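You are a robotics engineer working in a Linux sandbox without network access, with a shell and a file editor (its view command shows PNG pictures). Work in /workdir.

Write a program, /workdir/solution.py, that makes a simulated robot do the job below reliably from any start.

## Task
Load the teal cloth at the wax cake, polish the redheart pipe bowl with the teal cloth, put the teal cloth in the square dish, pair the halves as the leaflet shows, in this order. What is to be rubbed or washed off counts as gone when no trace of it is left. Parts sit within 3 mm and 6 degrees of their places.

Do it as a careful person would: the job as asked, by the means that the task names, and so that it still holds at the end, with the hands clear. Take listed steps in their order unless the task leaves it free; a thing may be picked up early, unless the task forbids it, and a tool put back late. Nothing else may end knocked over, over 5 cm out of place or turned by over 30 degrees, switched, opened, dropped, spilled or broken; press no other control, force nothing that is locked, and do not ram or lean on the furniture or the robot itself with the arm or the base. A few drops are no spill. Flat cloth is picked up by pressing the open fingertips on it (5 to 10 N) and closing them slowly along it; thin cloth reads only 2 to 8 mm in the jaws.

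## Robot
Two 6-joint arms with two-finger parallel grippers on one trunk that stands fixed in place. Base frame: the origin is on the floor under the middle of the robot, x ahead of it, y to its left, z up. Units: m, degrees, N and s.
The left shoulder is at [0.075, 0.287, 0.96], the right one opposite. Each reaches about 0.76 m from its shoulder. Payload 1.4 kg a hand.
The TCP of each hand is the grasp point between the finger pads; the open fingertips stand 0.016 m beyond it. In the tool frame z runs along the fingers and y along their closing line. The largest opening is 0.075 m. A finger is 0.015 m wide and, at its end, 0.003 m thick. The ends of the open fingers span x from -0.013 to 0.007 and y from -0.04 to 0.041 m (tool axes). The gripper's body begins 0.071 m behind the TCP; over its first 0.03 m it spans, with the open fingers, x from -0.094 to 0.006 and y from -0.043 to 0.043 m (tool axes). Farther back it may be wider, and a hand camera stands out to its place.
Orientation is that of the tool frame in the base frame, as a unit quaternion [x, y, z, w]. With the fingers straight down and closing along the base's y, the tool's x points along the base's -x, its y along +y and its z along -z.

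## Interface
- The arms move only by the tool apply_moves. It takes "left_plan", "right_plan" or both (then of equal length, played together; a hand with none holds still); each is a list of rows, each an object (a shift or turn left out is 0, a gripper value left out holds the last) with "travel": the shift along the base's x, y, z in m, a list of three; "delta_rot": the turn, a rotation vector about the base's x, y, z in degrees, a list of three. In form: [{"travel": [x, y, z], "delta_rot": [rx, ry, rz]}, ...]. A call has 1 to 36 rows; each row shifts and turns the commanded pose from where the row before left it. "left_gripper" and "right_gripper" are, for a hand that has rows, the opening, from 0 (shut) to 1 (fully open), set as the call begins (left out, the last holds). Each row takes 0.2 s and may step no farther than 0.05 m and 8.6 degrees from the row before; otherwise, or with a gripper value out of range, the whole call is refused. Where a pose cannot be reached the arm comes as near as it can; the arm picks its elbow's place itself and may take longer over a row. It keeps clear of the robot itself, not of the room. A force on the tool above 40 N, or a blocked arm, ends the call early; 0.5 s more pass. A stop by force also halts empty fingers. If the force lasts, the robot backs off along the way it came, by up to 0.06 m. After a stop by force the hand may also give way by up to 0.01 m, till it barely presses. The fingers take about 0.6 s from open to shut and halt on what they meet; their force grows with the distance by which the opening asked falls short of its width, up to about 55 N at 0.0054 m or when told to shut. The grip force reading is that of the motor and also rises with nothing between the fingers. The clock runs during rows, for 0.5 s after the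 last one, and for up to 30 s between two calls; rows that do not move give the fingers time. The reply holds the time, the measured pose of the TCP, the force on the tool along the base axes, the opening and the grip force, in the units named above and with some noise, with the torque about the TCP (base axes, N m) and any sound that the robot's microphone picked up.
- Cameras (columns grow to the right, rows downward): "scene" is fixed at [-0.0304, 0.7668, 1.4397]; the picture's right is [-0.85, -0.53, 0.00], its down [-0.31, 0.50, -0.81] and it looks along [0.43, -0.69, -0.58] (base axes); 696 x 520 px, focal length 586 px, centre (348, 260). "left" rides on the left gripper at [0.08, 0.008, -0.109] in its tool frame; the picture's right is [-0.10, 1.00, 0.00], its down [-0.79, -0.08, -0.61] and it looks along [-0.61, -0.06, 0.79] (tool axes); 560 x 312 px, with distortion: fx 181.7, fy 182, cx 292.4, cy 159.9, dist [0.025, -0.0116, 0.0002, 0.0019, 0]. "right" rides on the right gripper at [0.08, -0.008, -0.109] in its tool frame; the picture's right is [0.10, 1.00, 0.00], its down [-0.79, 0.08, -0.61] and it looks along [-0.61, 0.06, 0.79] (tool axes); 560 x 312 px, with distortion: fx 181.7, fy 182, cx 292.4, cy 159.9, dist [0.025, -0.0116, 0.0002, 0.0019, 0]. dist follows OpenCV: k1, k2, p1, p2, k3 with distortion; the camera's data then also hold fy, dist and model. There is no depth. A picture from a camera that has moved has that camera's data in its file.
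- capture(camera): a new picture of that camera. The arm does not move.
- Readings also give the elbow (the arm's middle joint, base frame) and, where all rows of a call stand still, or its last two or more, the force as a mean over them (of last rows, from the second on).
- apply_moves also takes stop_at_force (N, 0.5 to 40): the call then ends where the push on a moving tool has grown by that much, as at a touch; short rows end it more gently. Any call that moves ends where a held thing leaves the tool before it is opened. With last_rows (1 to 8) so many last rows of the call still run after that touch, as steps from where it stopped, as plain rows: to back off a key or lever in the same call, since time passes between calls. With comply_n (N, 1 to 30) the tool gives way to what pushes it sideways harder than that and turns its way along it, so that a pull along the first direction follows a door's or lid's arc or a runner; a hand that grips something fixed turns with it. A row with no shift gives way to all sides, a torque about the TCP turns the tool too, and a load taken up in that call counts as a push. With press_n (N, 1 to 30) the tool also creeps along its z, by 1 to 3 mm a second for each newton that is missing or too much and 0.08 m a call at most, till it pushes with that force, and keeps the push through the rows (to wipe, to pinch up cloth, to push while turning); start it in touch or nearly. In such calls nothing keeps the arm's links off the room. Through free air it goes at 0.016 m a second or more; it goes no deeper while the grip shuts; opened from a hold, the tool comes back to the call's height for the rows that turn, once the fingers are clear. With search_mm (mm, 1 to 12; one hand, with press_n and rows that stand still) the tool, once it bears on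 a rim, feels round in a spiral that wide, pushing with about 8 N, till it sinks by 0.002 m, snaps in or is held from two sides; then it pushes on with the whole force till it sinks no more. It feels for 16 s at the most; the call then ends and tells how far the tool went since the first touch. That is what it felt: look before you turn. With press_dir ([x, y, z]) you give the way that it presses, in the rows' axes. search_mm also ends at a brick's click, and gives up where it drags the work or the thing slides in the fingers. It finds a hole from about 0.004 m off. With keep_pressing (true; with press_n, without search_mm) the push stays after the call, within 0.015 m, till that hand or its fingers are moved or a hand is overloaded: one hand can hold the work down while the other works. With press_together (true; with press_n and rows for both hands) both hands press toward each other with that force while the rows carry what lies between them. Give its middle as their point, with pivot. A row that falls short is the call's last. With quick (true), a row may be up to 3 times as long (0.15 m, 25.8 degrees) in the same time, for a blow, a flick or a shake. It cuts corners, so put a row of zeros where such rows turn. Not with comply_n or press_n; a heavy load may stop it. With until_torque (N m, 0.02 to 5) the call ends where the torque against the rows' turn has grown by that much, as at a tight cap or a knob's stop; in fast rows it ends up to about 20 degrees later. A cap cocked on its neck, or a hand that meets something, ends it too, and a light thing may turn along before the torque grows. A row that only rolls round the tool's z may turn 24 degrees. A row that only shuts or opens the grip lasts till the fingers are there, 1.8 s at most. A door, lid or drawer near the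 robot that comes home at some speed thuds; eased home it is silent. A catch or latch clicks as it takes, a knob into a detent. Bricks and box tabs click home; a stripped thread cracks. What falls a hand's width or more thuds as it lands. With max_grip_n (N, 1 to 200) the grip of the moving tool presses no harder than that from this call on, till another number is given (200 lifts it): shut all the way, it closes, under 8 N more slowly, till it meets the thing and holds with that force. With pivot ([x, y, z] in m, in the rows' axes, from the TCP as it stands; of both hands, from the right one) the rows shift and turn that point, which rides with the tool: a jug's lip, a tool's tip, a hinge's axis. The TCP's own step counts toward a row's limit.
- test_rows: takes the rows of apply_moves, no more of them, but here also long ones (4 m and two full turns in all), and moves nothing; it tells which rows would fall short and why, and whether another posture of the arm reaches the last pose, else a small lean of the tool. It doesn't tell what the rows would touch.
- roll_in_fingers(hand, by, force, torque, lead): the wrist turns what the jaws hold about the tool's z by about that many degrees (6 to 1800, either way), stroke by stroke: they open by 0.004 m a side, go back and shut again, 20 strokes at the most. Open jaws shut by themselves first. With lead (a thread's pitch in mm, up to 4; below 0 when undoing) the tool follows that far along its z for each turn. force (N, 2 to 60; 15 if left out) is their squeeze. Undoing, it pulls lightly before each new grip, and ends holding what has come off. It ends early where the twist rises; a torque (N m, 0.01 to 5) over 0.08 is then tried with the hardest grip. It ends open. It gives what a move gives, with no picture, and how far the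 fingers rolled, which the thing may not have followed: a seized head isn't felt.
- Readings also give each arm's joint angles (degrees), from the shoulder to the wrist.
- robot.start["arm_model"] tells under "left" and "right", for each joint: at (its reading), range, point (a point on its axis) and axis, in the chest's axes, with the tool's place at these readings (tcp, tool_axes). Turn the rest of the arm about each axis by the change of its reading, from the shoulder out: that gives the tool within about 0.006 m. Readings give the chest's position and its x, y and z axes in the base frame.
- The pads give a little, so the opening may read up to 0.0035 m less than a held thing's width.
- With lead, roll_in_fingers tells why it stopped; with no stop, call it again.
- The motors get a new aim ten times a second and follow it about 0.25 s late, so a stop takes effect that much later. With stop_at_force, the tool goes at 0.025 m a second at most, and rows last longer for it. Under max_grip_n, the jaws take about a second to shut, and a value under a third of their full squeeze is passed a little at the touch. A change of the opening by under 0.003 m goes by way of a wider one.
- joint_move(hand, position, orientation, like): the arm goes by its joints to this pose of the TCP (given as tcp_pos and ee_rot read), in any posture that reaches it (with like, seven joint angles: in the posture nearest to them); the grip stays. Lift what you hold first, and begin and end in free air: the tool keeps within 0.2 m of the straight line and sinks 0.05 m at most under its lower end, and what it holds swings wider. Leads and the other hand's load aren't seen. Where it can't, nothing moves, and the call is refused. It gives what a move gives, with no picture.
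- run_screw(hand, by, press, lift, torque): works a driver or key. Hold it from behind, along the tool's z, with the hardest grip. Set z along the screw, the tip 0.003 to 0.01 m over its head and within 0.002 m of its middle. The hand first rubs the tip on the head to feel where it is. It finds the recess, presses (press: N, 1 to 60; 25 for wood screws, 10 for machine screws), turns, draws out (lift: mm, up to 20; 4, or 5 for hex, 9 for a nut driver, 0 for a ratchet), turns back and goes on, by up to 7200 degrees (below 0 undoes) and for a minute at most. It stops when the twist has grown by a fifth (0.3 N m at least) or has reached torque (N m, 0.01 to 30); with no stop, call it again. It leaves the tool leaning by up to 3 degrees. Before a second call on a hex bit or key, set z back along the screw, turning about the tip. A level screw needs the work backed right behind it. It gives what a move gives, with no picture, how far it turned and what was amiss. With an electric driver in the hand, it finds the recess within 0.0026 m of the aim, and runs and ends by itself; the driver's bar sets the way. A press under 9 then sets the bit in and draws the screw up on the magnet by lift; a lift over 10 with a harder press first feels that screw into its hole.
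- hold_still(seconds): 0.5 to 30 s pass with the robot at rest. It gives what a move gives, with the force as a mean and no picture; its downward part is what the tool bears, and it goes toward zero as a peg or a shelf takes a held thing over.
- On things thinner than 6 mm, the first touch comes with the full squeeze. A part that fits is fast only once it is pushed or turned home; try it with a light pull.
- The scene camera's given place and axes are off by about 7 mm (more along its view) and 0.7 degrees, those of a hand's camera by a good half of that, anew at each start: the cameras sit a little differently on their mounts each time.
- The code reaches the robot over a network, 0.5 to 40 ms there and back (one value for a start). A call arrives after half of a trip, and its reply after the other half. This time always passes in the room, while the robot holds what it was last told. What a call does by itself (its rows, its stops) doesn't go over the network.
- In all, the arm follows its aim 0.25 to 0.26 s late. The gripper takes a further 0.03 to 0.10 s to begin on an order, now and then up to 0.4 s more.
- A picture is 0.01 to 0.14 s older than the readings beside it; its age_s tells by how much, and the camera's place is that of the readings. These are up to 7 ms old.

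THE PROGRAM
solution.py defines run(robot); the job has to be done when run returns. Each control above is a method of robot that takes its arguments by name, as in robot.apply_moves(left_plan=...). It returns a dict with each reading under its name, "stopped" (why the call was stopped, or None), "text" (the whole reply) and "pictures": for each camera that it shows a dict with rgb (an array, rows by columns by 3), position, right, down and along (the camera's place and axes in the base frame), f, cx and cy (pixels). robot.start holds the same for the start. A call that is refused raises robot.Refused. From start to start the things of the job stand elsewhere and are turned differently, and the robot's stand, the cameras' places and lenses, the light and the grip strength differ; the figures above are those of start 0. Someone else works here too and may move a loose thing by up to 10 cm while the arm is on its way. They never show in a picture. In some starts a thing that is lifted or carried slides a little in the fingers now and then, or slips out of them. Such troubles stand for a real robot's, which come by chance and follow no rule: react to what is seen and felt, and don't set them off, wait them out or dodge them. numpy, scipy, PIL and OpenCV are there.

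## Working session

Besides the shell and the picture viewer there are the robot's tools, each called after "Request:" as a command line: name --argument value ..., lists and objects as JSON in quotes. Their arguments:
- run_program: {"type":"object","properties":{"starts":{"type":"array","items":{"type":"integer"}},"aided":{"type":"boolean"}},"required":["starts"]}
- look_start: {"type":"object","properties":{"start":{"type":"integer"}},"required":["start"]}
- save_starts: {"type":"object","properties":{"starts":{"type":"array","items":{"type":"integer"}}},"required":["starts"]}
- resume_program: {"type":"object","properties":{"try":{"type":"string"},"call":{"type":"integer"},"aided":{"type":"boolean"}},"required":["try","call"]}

Start 0 reads:
t: 0.0
left_tcp_pos: [0.2607, 0.0814, 0.9965]
left_ee_rot: [0.009, 1.0, -0.006, 0.002]
left_contact_force: [-0.1, 0.6, 0.2]
left_wrist_torque: [-0.02, -0.01, 0.0]
left_finger_gap: 0.0751
left_finger_force: 0.0
left_joint angles: [41.8, 11.8, 0.0, 87.7, 79.8, 89.7, 40.8]
left_elbow: [0.1149, 0.251, 1.2179]
right_tcp_pos: [0.256, -0.4712, 0.9659]
right_ee_rot: [0.008, 1.0, 0.003, -0.003]
right_contact_force: [0.8, 0.1, 0.8]
right_wrist_torque: [-0.02, 0.0, 0.03]
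right_finger_gap: 0.0751
right_finger_force: 0.0
right_joint angles: [-35.6, 5.6, 0.0, 102.0, 72.9, 89.9, -34.8]
right_elbow: [0.0969, -0.327, 1.2228]
chest position: [0.0001, 0.0, 0.9601]
chest axes: [[1.0, -0.0004, 0.0], [0.0004, 1.0, 0.0], [0.0, 0.0, 1.0]]
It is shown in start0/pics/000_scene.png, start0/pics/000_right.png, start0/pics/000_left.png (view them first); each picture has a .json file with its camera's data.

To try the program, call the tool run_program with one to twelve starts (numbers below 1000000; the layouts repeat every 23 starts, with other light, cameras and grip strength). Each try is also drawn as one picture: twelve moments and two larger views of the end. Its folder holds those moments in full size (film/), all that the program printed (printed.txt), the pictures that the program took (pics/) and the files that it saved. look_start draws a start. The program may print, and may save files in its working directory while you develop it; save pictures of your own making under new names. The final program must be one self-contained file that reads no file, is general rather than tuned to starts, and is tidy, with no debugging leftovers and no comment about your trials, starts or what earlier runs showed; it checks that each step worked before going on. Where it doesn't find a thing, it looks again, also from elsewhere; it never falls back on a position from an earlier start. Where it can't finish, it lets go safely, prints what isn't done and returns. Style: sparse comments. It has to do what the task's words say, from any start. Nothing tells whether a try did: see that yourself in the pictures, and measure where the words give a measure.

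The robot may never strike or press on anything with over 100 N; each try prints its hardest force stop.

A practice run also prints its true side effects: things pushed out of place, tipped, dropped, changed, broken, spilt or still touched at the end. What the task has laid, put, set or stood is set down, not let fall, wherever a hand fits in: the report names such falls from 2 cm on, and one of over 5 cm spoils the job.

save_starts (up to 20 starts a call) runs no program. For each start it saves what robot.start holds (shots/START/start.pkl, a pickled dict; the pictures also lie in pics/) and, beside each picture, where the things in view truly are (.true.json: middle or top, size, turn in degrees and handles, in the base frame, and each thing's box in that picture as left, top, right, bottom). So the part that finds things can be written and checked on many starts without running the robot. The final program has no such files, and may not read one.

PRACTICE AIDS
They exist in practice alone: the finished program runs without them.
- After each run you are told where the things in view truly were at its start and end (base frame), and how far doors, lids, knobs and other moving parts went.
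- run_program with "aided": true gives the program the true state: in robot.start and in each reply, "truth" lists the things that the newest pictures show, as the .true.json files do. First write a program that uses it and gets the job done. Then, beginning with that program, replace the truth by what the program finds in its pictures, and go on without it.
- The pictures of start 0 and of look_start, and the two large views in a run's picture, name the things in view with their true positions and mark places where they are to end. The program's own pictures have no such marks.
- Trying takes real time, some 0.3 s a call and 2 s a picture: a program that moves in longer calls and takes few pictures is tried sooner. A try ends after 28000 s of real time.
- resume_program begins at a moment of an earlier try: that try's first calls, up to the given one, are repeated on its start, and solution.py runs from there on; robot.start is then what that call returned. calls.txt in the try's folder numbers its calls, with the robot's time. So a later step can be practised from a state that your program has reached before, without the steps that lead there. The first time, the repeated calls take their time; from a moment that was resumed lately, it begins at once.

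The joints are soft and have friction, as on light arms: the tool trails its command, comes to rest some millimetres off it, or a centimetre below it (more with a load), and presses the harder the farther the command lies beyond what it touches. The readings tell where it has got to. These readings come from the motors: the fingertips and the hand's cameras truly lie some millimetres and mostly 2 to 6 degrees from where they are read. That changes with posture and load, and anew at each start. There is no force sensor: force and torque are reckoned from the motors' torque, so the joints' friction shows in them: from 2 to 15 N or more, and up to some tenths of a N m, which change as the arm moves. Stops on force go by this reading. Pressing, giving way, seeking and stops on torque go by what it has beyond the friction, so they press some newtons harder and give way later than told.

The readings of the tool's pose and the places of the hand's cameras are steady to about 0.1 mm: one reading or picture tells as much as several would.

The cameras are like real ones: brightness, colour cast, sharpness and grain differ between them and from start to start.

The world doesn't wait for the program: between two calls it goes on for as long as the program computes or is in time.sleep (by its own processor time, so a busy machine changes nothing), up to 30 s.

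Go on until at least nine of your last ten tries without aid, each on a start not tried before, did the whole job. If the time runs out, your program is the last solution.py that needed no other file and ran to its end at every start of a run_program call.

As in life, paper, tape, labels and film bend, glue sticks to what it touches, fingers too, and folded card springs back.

```bash
cd /workdir; ls -laR . | head -60; for f in start0/pics/*.json; do echo $f; cat $f; echo; done; nproc; free -g; python3 -c "import cv2, scipy, numpy; print(cv2.__version__, scipy.__version__, numpy.__version__)"; python3 --version
```

```text
.:
total 16
drwxr-xr-x  4 agent agent 4096 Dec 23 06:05 .
drwxr-xr-x 22 root  root  4096 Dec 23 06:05 ..
drwxr-xr-x  2 agent agent 4096 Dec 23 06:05 pics
drwxr-xr-x  3 agent agent 4096 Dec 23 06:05 start0

./pics:
total 8
drwxr-xr-x 2 agent agent 4096 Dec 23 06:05 .
drwxr-xr-x 4 agent agent 4096 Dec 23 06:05 ..

./start0:
total 12
drwxr-xr-x 3 agent agent 4096 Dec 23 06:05 .
drwxr-xr-x 4 agent agent 4096 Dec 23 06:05 ..
drwxr-xr-x 2 agent agent 4096 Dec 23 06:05 pics

./start0/pics:
total 1064
drwxr-xr-x 2 agent agent   4096 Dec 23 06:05 .
drwxr-xr-x 3 agent agent   4096 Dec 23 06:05 ..
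-rw-r--r-- 1 agent agent    276 Jan  1  1970 000_left.json
-rw-r--r-- 1 agent agent 232761 Jan  1  1970 000_left.png
-rw-r--r-- 1 agent agent    272 Jan  1  1970 000_right.json
-rw-r--r-- 1 agent agent 243261 Jan  1  1970 000_right.png
-rw-r--r-- 1 agent agent    199 Jan  1  1970 000_scene.json
-rw-r--r-- 1 agent agent 587151 Jan  1  1970 000_scene.png
start0/pics/000_left.json
{"position": [0.1801, 0.0929, 1.1054], "right": [0.1139, 0.9934, -0.0128], "down": [0.7827, -0.0817, 0.6169], "along": [0.6119, -0.0804, -0.7869], "f": 181.7, "cx": 292.4, "cy": 159.9, "fy": 182.0, "dist": [0.025, -0.0116, 0.0002, 0.0019, 0], "model": "radial", "age_s": 0.11}
start0/pics/000_right.json
{"position": [0.1773, -0.4784, 1.0751], "right": [-0.083, 0.9965, 0.0055], "down": [0.7922, 0.0626, 0.607], "along": [0.6045, 0.0548, -0.7946], "f": 181.7, "cx": 292.4, "cy": 159.9, "fy": 182.0, "dist": [0.025, -0.0116, 0.0002, 0.0019, 0], "model": "radial", "age_s": 0.1}
start0/pics/000_scene.json
{"position": [-0.0304, 0.7668, 1.4397], "right": [-0.8511, -0.525, 0.0], "down": [-0.3062, 0.4964, -0.8123], "along": [0.4265, -0.6914, -0.5832], "f": 585.6, "cx": 348.0, "cy": 260.0, "age_s": 0.085}
2
               total        used        free      shared  buff/cache   available
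Mem:               3           0           3           0           0           3
Swap:              0           0           0
4.12.0 1.16.1 2.3.5
Python 3.13.15
```

View /workdir/start0/pics/000_scene.png

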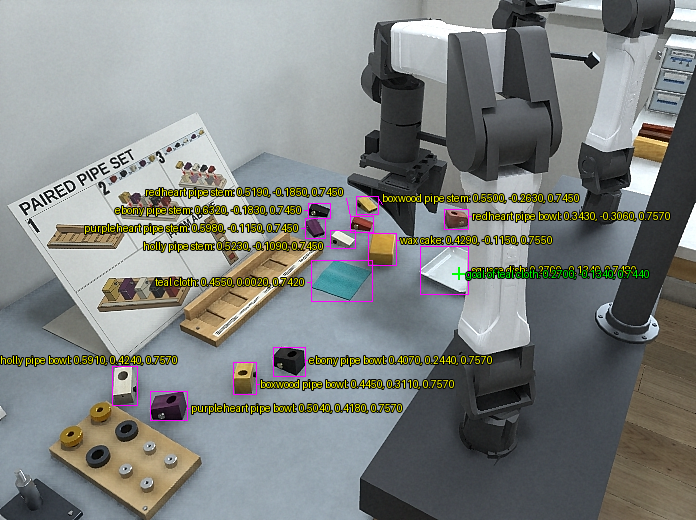

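View /workdir/start0/pics/000_right.png

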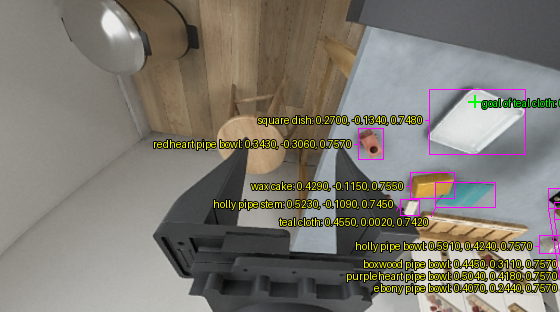

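View /workdir/start0/pics/000_left.png

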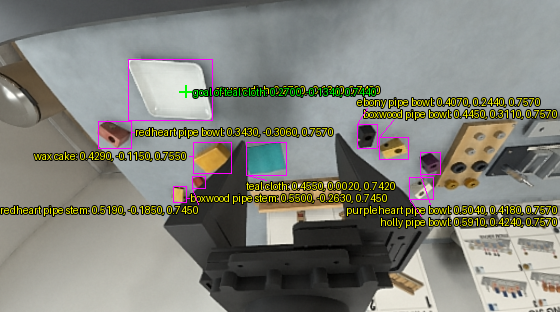

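Request:
save_starts --starts '[0,1,2,3,4,5,6,7,8,9,10,11,12,13,14,15,16,17,18,19]'

```text
shots/0: start.pkl, pics/000_scene.true.json, pics/000_right.true.json, pics/000_left.true.json
shots/1: start.pkl, pics/000_scene.true.json, pics/000_right.true.json, pics/000_left.true.json
shots/2: start.pkl, pics/000_scene.true.json, pics/000_right.true.json, pics/000_left.true.json
shots/3: start.pkl, pics/000_scene.true.json, pics/000_right.true.json, pics/000_left.true.json
shots/4: start.pkl, pics/000_scene.true.json, pics/000_right.true.json, pics/000_left.true.json
shots/5: start.pkl, pics/000_scene.true.json, pics/000_right.true.json, pics/000_left.true.json
shots/6: start.pkl, pics/000_scene.true.json, pics/000_right.true.json, pics/000_left.true.json
shots/7: start.pkl, pics/000_scene.true.json, pics/000_right.true.json, pics/000_left.true.json
shots/8: start.pkl, pics/000_scene.true.json, pics/000_right.true.json, pics/000_left.true.json
shots/9: start.pkl, pics/000_scene.true.json, pics/000_right.true.json, pics/000_left.true.json
shots/10: start.pkl, pics/000_scene.true.json, pics/000_right.true.json, pics/000_left.true.json
shots/11: start.pkl, pics/000_scene.true.json, pics/000_right.true.json, pics/000_left.true.json
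shots/12: start.pkl, pics/000_scene.true.json, pics/000_right.true.json, pics/000_left.true.json
shots/13: start.pkl, pics/000_scene.true.json, pics/000_right.true.json, pics/000_left.true.json
shots/14: start.pkl, pics/000_scene.true.json, pics/000_right.true.json, pics/000_left.true.json
shots/15: start.pkl, pics/000_scene.true.json, pics/000_right.true.json, pics/000_left.true.json
shots/16: start.pkl, pics/000_scene.true.json, pics/000_right.true.json, pics/000_left.true.json
shots/17: start.pkl, pics/000_scene.true.json, pics/000_right.true.json, pics/000_left.true.json
shots/18: start.pkl, pics/000_scene.true.json, pics/000_right.true.json, pics/000_left.true.json
shots/19: start.pkl, pics/000_scene.true.json, pics/000_right.true.json, pics/000_left.true.json
```

Request:
save_starts --starts '[20,21,22]'

```text
shots/20: start.pkl, pics/000_scene.true.json, pics/000_right.true.json, pics/000_left.true.json
shots/21: start.pkl, pics/000_scene.true.json, pics/000_right.true.json, pics/000_left.true.json
shots/22: start.pkl, pics/000_scene.true.json, pics/000_right.true.json, pics/000_left.true.json
```

```bash
cd /workdir; ls -la shots/0 shots/0/pics; cat shots/0/pics/000_scene.true.json; echo; python3 -c "
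import pickle, pprint
s=pickle.load(open('shots/0/start.pkl','rb'))
for k,v in s.items():
    if k=='pictures':
        for c,p in v.items():
            print(c,{a:(b if a!='rgb' else b.shape) for a,b in p.items()})
    else:
        print(k, repr(v))
"
```

```text
shots/0:
total 2104
drwxr-xr-x  3 agent agent    4096 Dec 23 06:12 .
drwxr-xr-x 25 agent agent    4096 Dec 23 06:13 ..
drwxr-xr-x  2 agent agent    4096 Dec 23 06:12 pics
-rw-r--r--  1 agent agent 2138994 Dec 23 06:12 start.pkl

shots/0/pics:
total 1056
drwxr-xr-x 2 agent agent   4096 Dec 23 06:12 .
drwxr-xr-x 3 agent agent   4096 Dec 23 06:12 ..
-rw-r--r-- 1 agent agent    276 Jan  1  1970 000_left.json
-rw-r--r-- 1 agent agent 221705 Jan  1  1970 000_left.png
-rw-r--r-- 1 agent agent   2494 Jan  1  1970 000_left.true.json
-rw-r--r-- 1 agent agent    272 Jan  1  1970 000_right.json
-rw-r--r-- 1 agent agent 234195 Jan  1  1970 000_right.png
-rw-r--r-- 1 agent agent   2466 Jan  1  1970 000_right.true.json
-rw-r--r-- 1 agent agent    199 Jan  1  1970 000_scene.json
-rw-r--r-- 1 agent agent 584186 Jan  1  1970 000_scene.png
-rw-r--r-- 1 agent agent   2583 Jan  1  1970 000_scene.true.json
{"time_s": 0.0, "things": [{"name": "teal cloth", "centre": [0.455, 0.002, 0.742], "corners": [[0.417, -0.05, 0.742], [0.501, -0.044, 0.742], [0.492, 0.055, 0.742], [0.408, 0.049, 0.742]], "top_z": 0.745, "own_corners": [[0.408, 0.049, 0.742], [0.417, -0.05, 0.742], [0.501, -0.044, 0.742], [0.492, 0.055, 0.742]], "lies_open": 1.0, "box": [311, 260, 372, 301]}, {"name": "wax cake", "centre": [0.429, -0.115, 0.755], "size": [0.05, 0.075, 0.03], "yaw": 23.0, "tilt": 0, "foot_top_z": [0.74, 0.77], "box": [368, 233, 396, 265]}, {"name": "redheart pipe bowl", "centre": [0.343, -0.306, 0.757], "size": [0.045, 0.034, 0.035], "yaw": -136.0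, "tilt": 0, "foot_top_z": [0.74, 0.775], "box": [444, 209, 468, 229]}, {"name": "square dish", "top": [0.27, -0.134, 0.744], "size": [0.11, 0.09], "yaw": -99.0}, {"name": "boxwood pipe bowl", "centre": [0.445, 0.311, 0.757], "size": [0.045, 0.034, 0.035], "yaw": -57.0, "tilt": 0, "foot_top_z": [0.74, 0.775], "box": [233, 362, 256, 394]}, {"name": "boxwood pipe stem", "centre": [0.55, -0.263, 0.745], "size": [0.045, 0.034, 0.022], "yaw": -21.0, "tilt": 15, "foot_top_z": [0.728, 0.761], "box": [356, 196, 378, 214]}, {"name": "purpleheart pipe bowl", "centre": [0.504, 0.418, 0.757], "size": [0.045, 0.034, 0.035], "yaw": 29.0, "tilt": 0, "foot_top_z": [0.74, 0.775], "box": [150, 391, 187, 420]}, {"name": "purpleheart pipe stem", "centre": [0.598, -0.115, 0.745], "size": [0.045, 0.034, 0.022], "yaw": -29.0, "tilt": 15, "foot_top_z": [0.728, 0.761], "box": [305, 218, 325, 238]}, {"name": "holly pipe bowl", "centre": [0.591, 0.424, 0.757], "size": [0.045, 0.034, 0.035], "yaw": 133.0, "tilt": 0, "foot_top_z": [0.74, 0.775], "box": [112, 366, 137, 405]}, {"name": "holly pipe stem", "centre": [0.523, -0.109, 0.745], "size": [0.045, 0.034, 0.022], "yaw": 5.0, "tilt": 15, "foot_top_z": [0.728, 0.761], "box": [330, 230, 355, 248]}, {"name": "ebony pipe bowl", "centre": [0.407, 0.244, 0.757], "size": [0.045, 0.034, 0.035], "yaw": 2.0, "tilt": 0, "foot_top_z": [0.74, 0.775], "box": [273, 347, 305, 376]}, {"name": "ebony pipe stem", "centre": [0.632, -0.183, 0.745], "size": [0.045, 0.034, 0.022], "yaw": 20.0, "tilt": 15, "foot_top_z": [0.728, 0.761], "box": [308, 203, 330, 218]}, {"name": "redheart pipe stem", "centre": [0.519, -0.185, 0.745], "size": [0.045, 0.034, 0.022], "yaw": 17.0, "tilt": 15, "foot_top_z": [0.728, 0.761], "box": [350, 216, 373, 232]}, {"name": "square dish", "centre":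 [0.27, -0.134, 0.748], "size": [0.125, 0.105, 0.016], "yaw": -99.0, "tilt": 0, "foot_top_z": [0.74, 0.756], "box": [420, 246, 468, 294]}]}
stopped None
text 't: 0.0\nleft_tcp_pos: [0.2607, 0.0814, 0.9965]\nleft_ee_rot: [0.009, 1.0, -0.006, 0.002]\nleft_contact_force: [-0.1, 0.6, 0.2]\nleft_wrist_torque: [-0.02, -0.01, 0.0]\nleft_finger_gap: 0.0751\nleft_finger_force: 0.0\nleft_joint angles: [41.8, 11.8, 0.0, 87.7, 79.8, 89.7, 40.8]\nleft_elbow: [0.1149, 0.251, 1.2179]\nright_tcp_pos: [0.256, -0.4712, 0.9659]\nright_ee_rot: [0.008, 1.0, 0.003, -0.003]\nright_contact_force: [0.8, 0.1, 0.8]\nright_wrist_torque: [-0.02, 0.0, 0.03]\nright_finger_gap: 0.0751\nright_finger_force: 0.0\nright_joint angles: [-35.6, 5.6, 0.0, 102.0, 72.9, 89.9, -34.8]\nright_elbow: [0.0969, -0.327, 1.2228]\nchest position: [0.0001, 0.0, 0.9601]\nchest axes: [[1.0, -0.0004, 0.0], [0.0004, 1.0, 0.0], [0.0, 0.0, 1.0]]'
t 0.0
left_tcp_pos [0.2607, 0.0814, 0.9965]
left_ee_rot [0.009, 1.0, -0.006, 0.002]
left_contact_force [-0.1, 0.6, 0.2]
left_wrist_torque [-0.02, -0.01, 0.0]
left_finger_gap 0.0751
left_finger_force 0.0
left_joint angles [41.8, 11.8, 0.0, 87.7, 79.8, 89.7, 40.8]
left_elbow [0.1149, 0.251, 1.2179]
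right_tcp_pos [0.256, -0.4712, 0.9659]
right_ee_rot [0.008, 1.0, 0.003, -0.003]
right_contact_force [0.8, 0.1, 0.8]
right_wrist_torque [-0.02, 0.0, 0.03]
right_finger_gap 0.0751
right_finger_force 0.0
right_joint angles [-35.6, 5.6, 0.0, 102.0, 72.9, 89.9, -34.8]
right_elbow [0.0969, -0.327, 1.2228]
chest position [0.0001, 0.0, 0.9601]
chest axes [[1.0, -0.0004, 0.0], [0.0004, 1.0, 0.0], [0.0, 0.0, 1.0]]
scene {'position': array([-0.0304,  0.7668,  1.4397]), 'right': array([-0.8511, -0.525 ,  0.    ]), 'down': array([-0.3062,  0.4964, -0.8123]), 'along': array([ 0.4265, -0.6914, -0.5832]), 'f': 585.6, 'cx': 348.0, 'cy': 260.0, 'age_s': 0.085, 'rgb': (520, 696, 3)}
right {'position': array([ 0.1773, -0.4784,  1.0751]), 'right': array([-0.083 ,  0.9965,  0.0055]), 'down': array([0.7922, 0.0626, 0.607 ]), 'along': array([ 0.6045,  0.0548, -0.7946]), 'f': 181.7, 'cx': 292.4, 'cy': 159.9, 'fy': 182.0, 'dist': array([ 0.025 , -0.0116,  0.0002,  0.0019,  0.    ]), 'model': 'radial', 'age_s': 0.1, 'rgb': (312, 560, 3)}
left {'position': array([0.1801, 0.0929, 1.1054]), 'right': array([ 0.1139,  0.9934, -0.0128]), 'down': array([ 0.7827, -0.0817,  0.6169]), 'along': array([ 0.6119, -0.0804, -0.7869]), 'f': 181.7, 'cx': 292.4, 'cy': 159.9, 'fy': 182.0, 'dist': array([ 0.025 , -0.0116,  0.0002,  0.0019,  0.    ]), 'model': 'radial', 'age_s': 0.11, 'rgb': (312, 560, 3)}
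arm_model {'left': {'at': [41.76, 11.82, 0.0, 87.71, 79.82, 89.68, 40.78], 'range': [[-148.0, 173.0], [-88.0, 118.0], [0.0, 0.0], [2.0, 175.0], [-88.0, 88.0], [2.0, 178.0], [-118.0, 118.0]], 'point': [[0.06, 0.3, -0.0409], [0.0749, 0.2867, 0.0], [0.0749, 0.2867, 0.0], [0.1152, 0.2506, 0.2584], [0.3029, 0.0831, 0.277], [0.333, 0.0563, 0.2035], [0.3037, 0.0822, 0.1677]], 'axis': [[0.0, 0.0, -1.0], [0.666, 0.7459, 0.0], [0.0, 0.0, 0.0], [0.666, 0.7459, 0.0], [0.666, 0.7459, 0.0], [0.7459, -0.666, 0.0114], [-0.0047, 0.0118, 0.9999]], 'slides': [False, False, False, False, False, False, False], 'tcp': [0.2603, 0.0814, 0.0365], 'tool_axes': [[-0.9998, 0.0172, -0.0049], [0.0172, 0.9998, -0.0117], [0.0047, -0.0118, -0.9999]]}, 'right': {'at': [-35.62, 5.64, 0.0, 101.98, 72.92, 89.94, -34.76], 'range': [[-148.0, 173.0], [-88.0, 118.0], [0.0, 0.0], [2.0, 175.0], [-88.0, 88.0], [2.0, 178.0], [-118.0, 118.0]], 'point': [[0.06, -0.3, -0.0409], [0.0763, -0.3116, 0.0], [0.0763, -0.3116, 0.0], [0.0973, -0.3267, 0.2627], [0.3019, -0.4733, 0.2458], [0.3334, -0.4959, 0.1714], [0.3011, -0.4727, 0.1365]], 'axis': [[0.0, 0.0, 1.0], [0.5824, 0.8129, 0.0], [0.0, 0.0, 0.0], [0.5824, 0.8129, 0.0], [0.5824, 0.8129, 0.0], [-0.8128, 0.5824, 0.0094], [-0.0071, 0.0064, -1.0]], 'slides': [False, False, False, False, False, False, False], 'tcp': [0.2562, -0.4712, 0.0058], 'tool_axes': [[-0.9999, 0.0151, 0.0072], [0.0151, 0.9999, 0.0062], [-0.0071, 0.0064, -1.0]]}}
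```

```bash
cd /workdir; mkdir -p v; python3 -c "
import cv2, numpy as np
for k in range(4):
    ims=[cv2.imread(f'shots/{min(22,k*6+i)}/pics/000_scene.png') for i in range(6)]
    for i,im in enumerate(ims): cv2.putText(im,str(k*6+i),(10,30),0,1,(0,0,255),2)
    cv2.imwrite(f'v/m{k}.jpg',np.vstack([np.hstack(ims[:3]),np.hstack(ims[3:])]),[1,90])
im=cv2.imread('shots/0/pics/000_scene.png')
cv2.imwrite('v/a.png',cv2.resize(im[100:440,0:400],None,fx=4,fy=4,interpolation=cv2.INTER_CUBIC))
"
```

```text
(no output)
```

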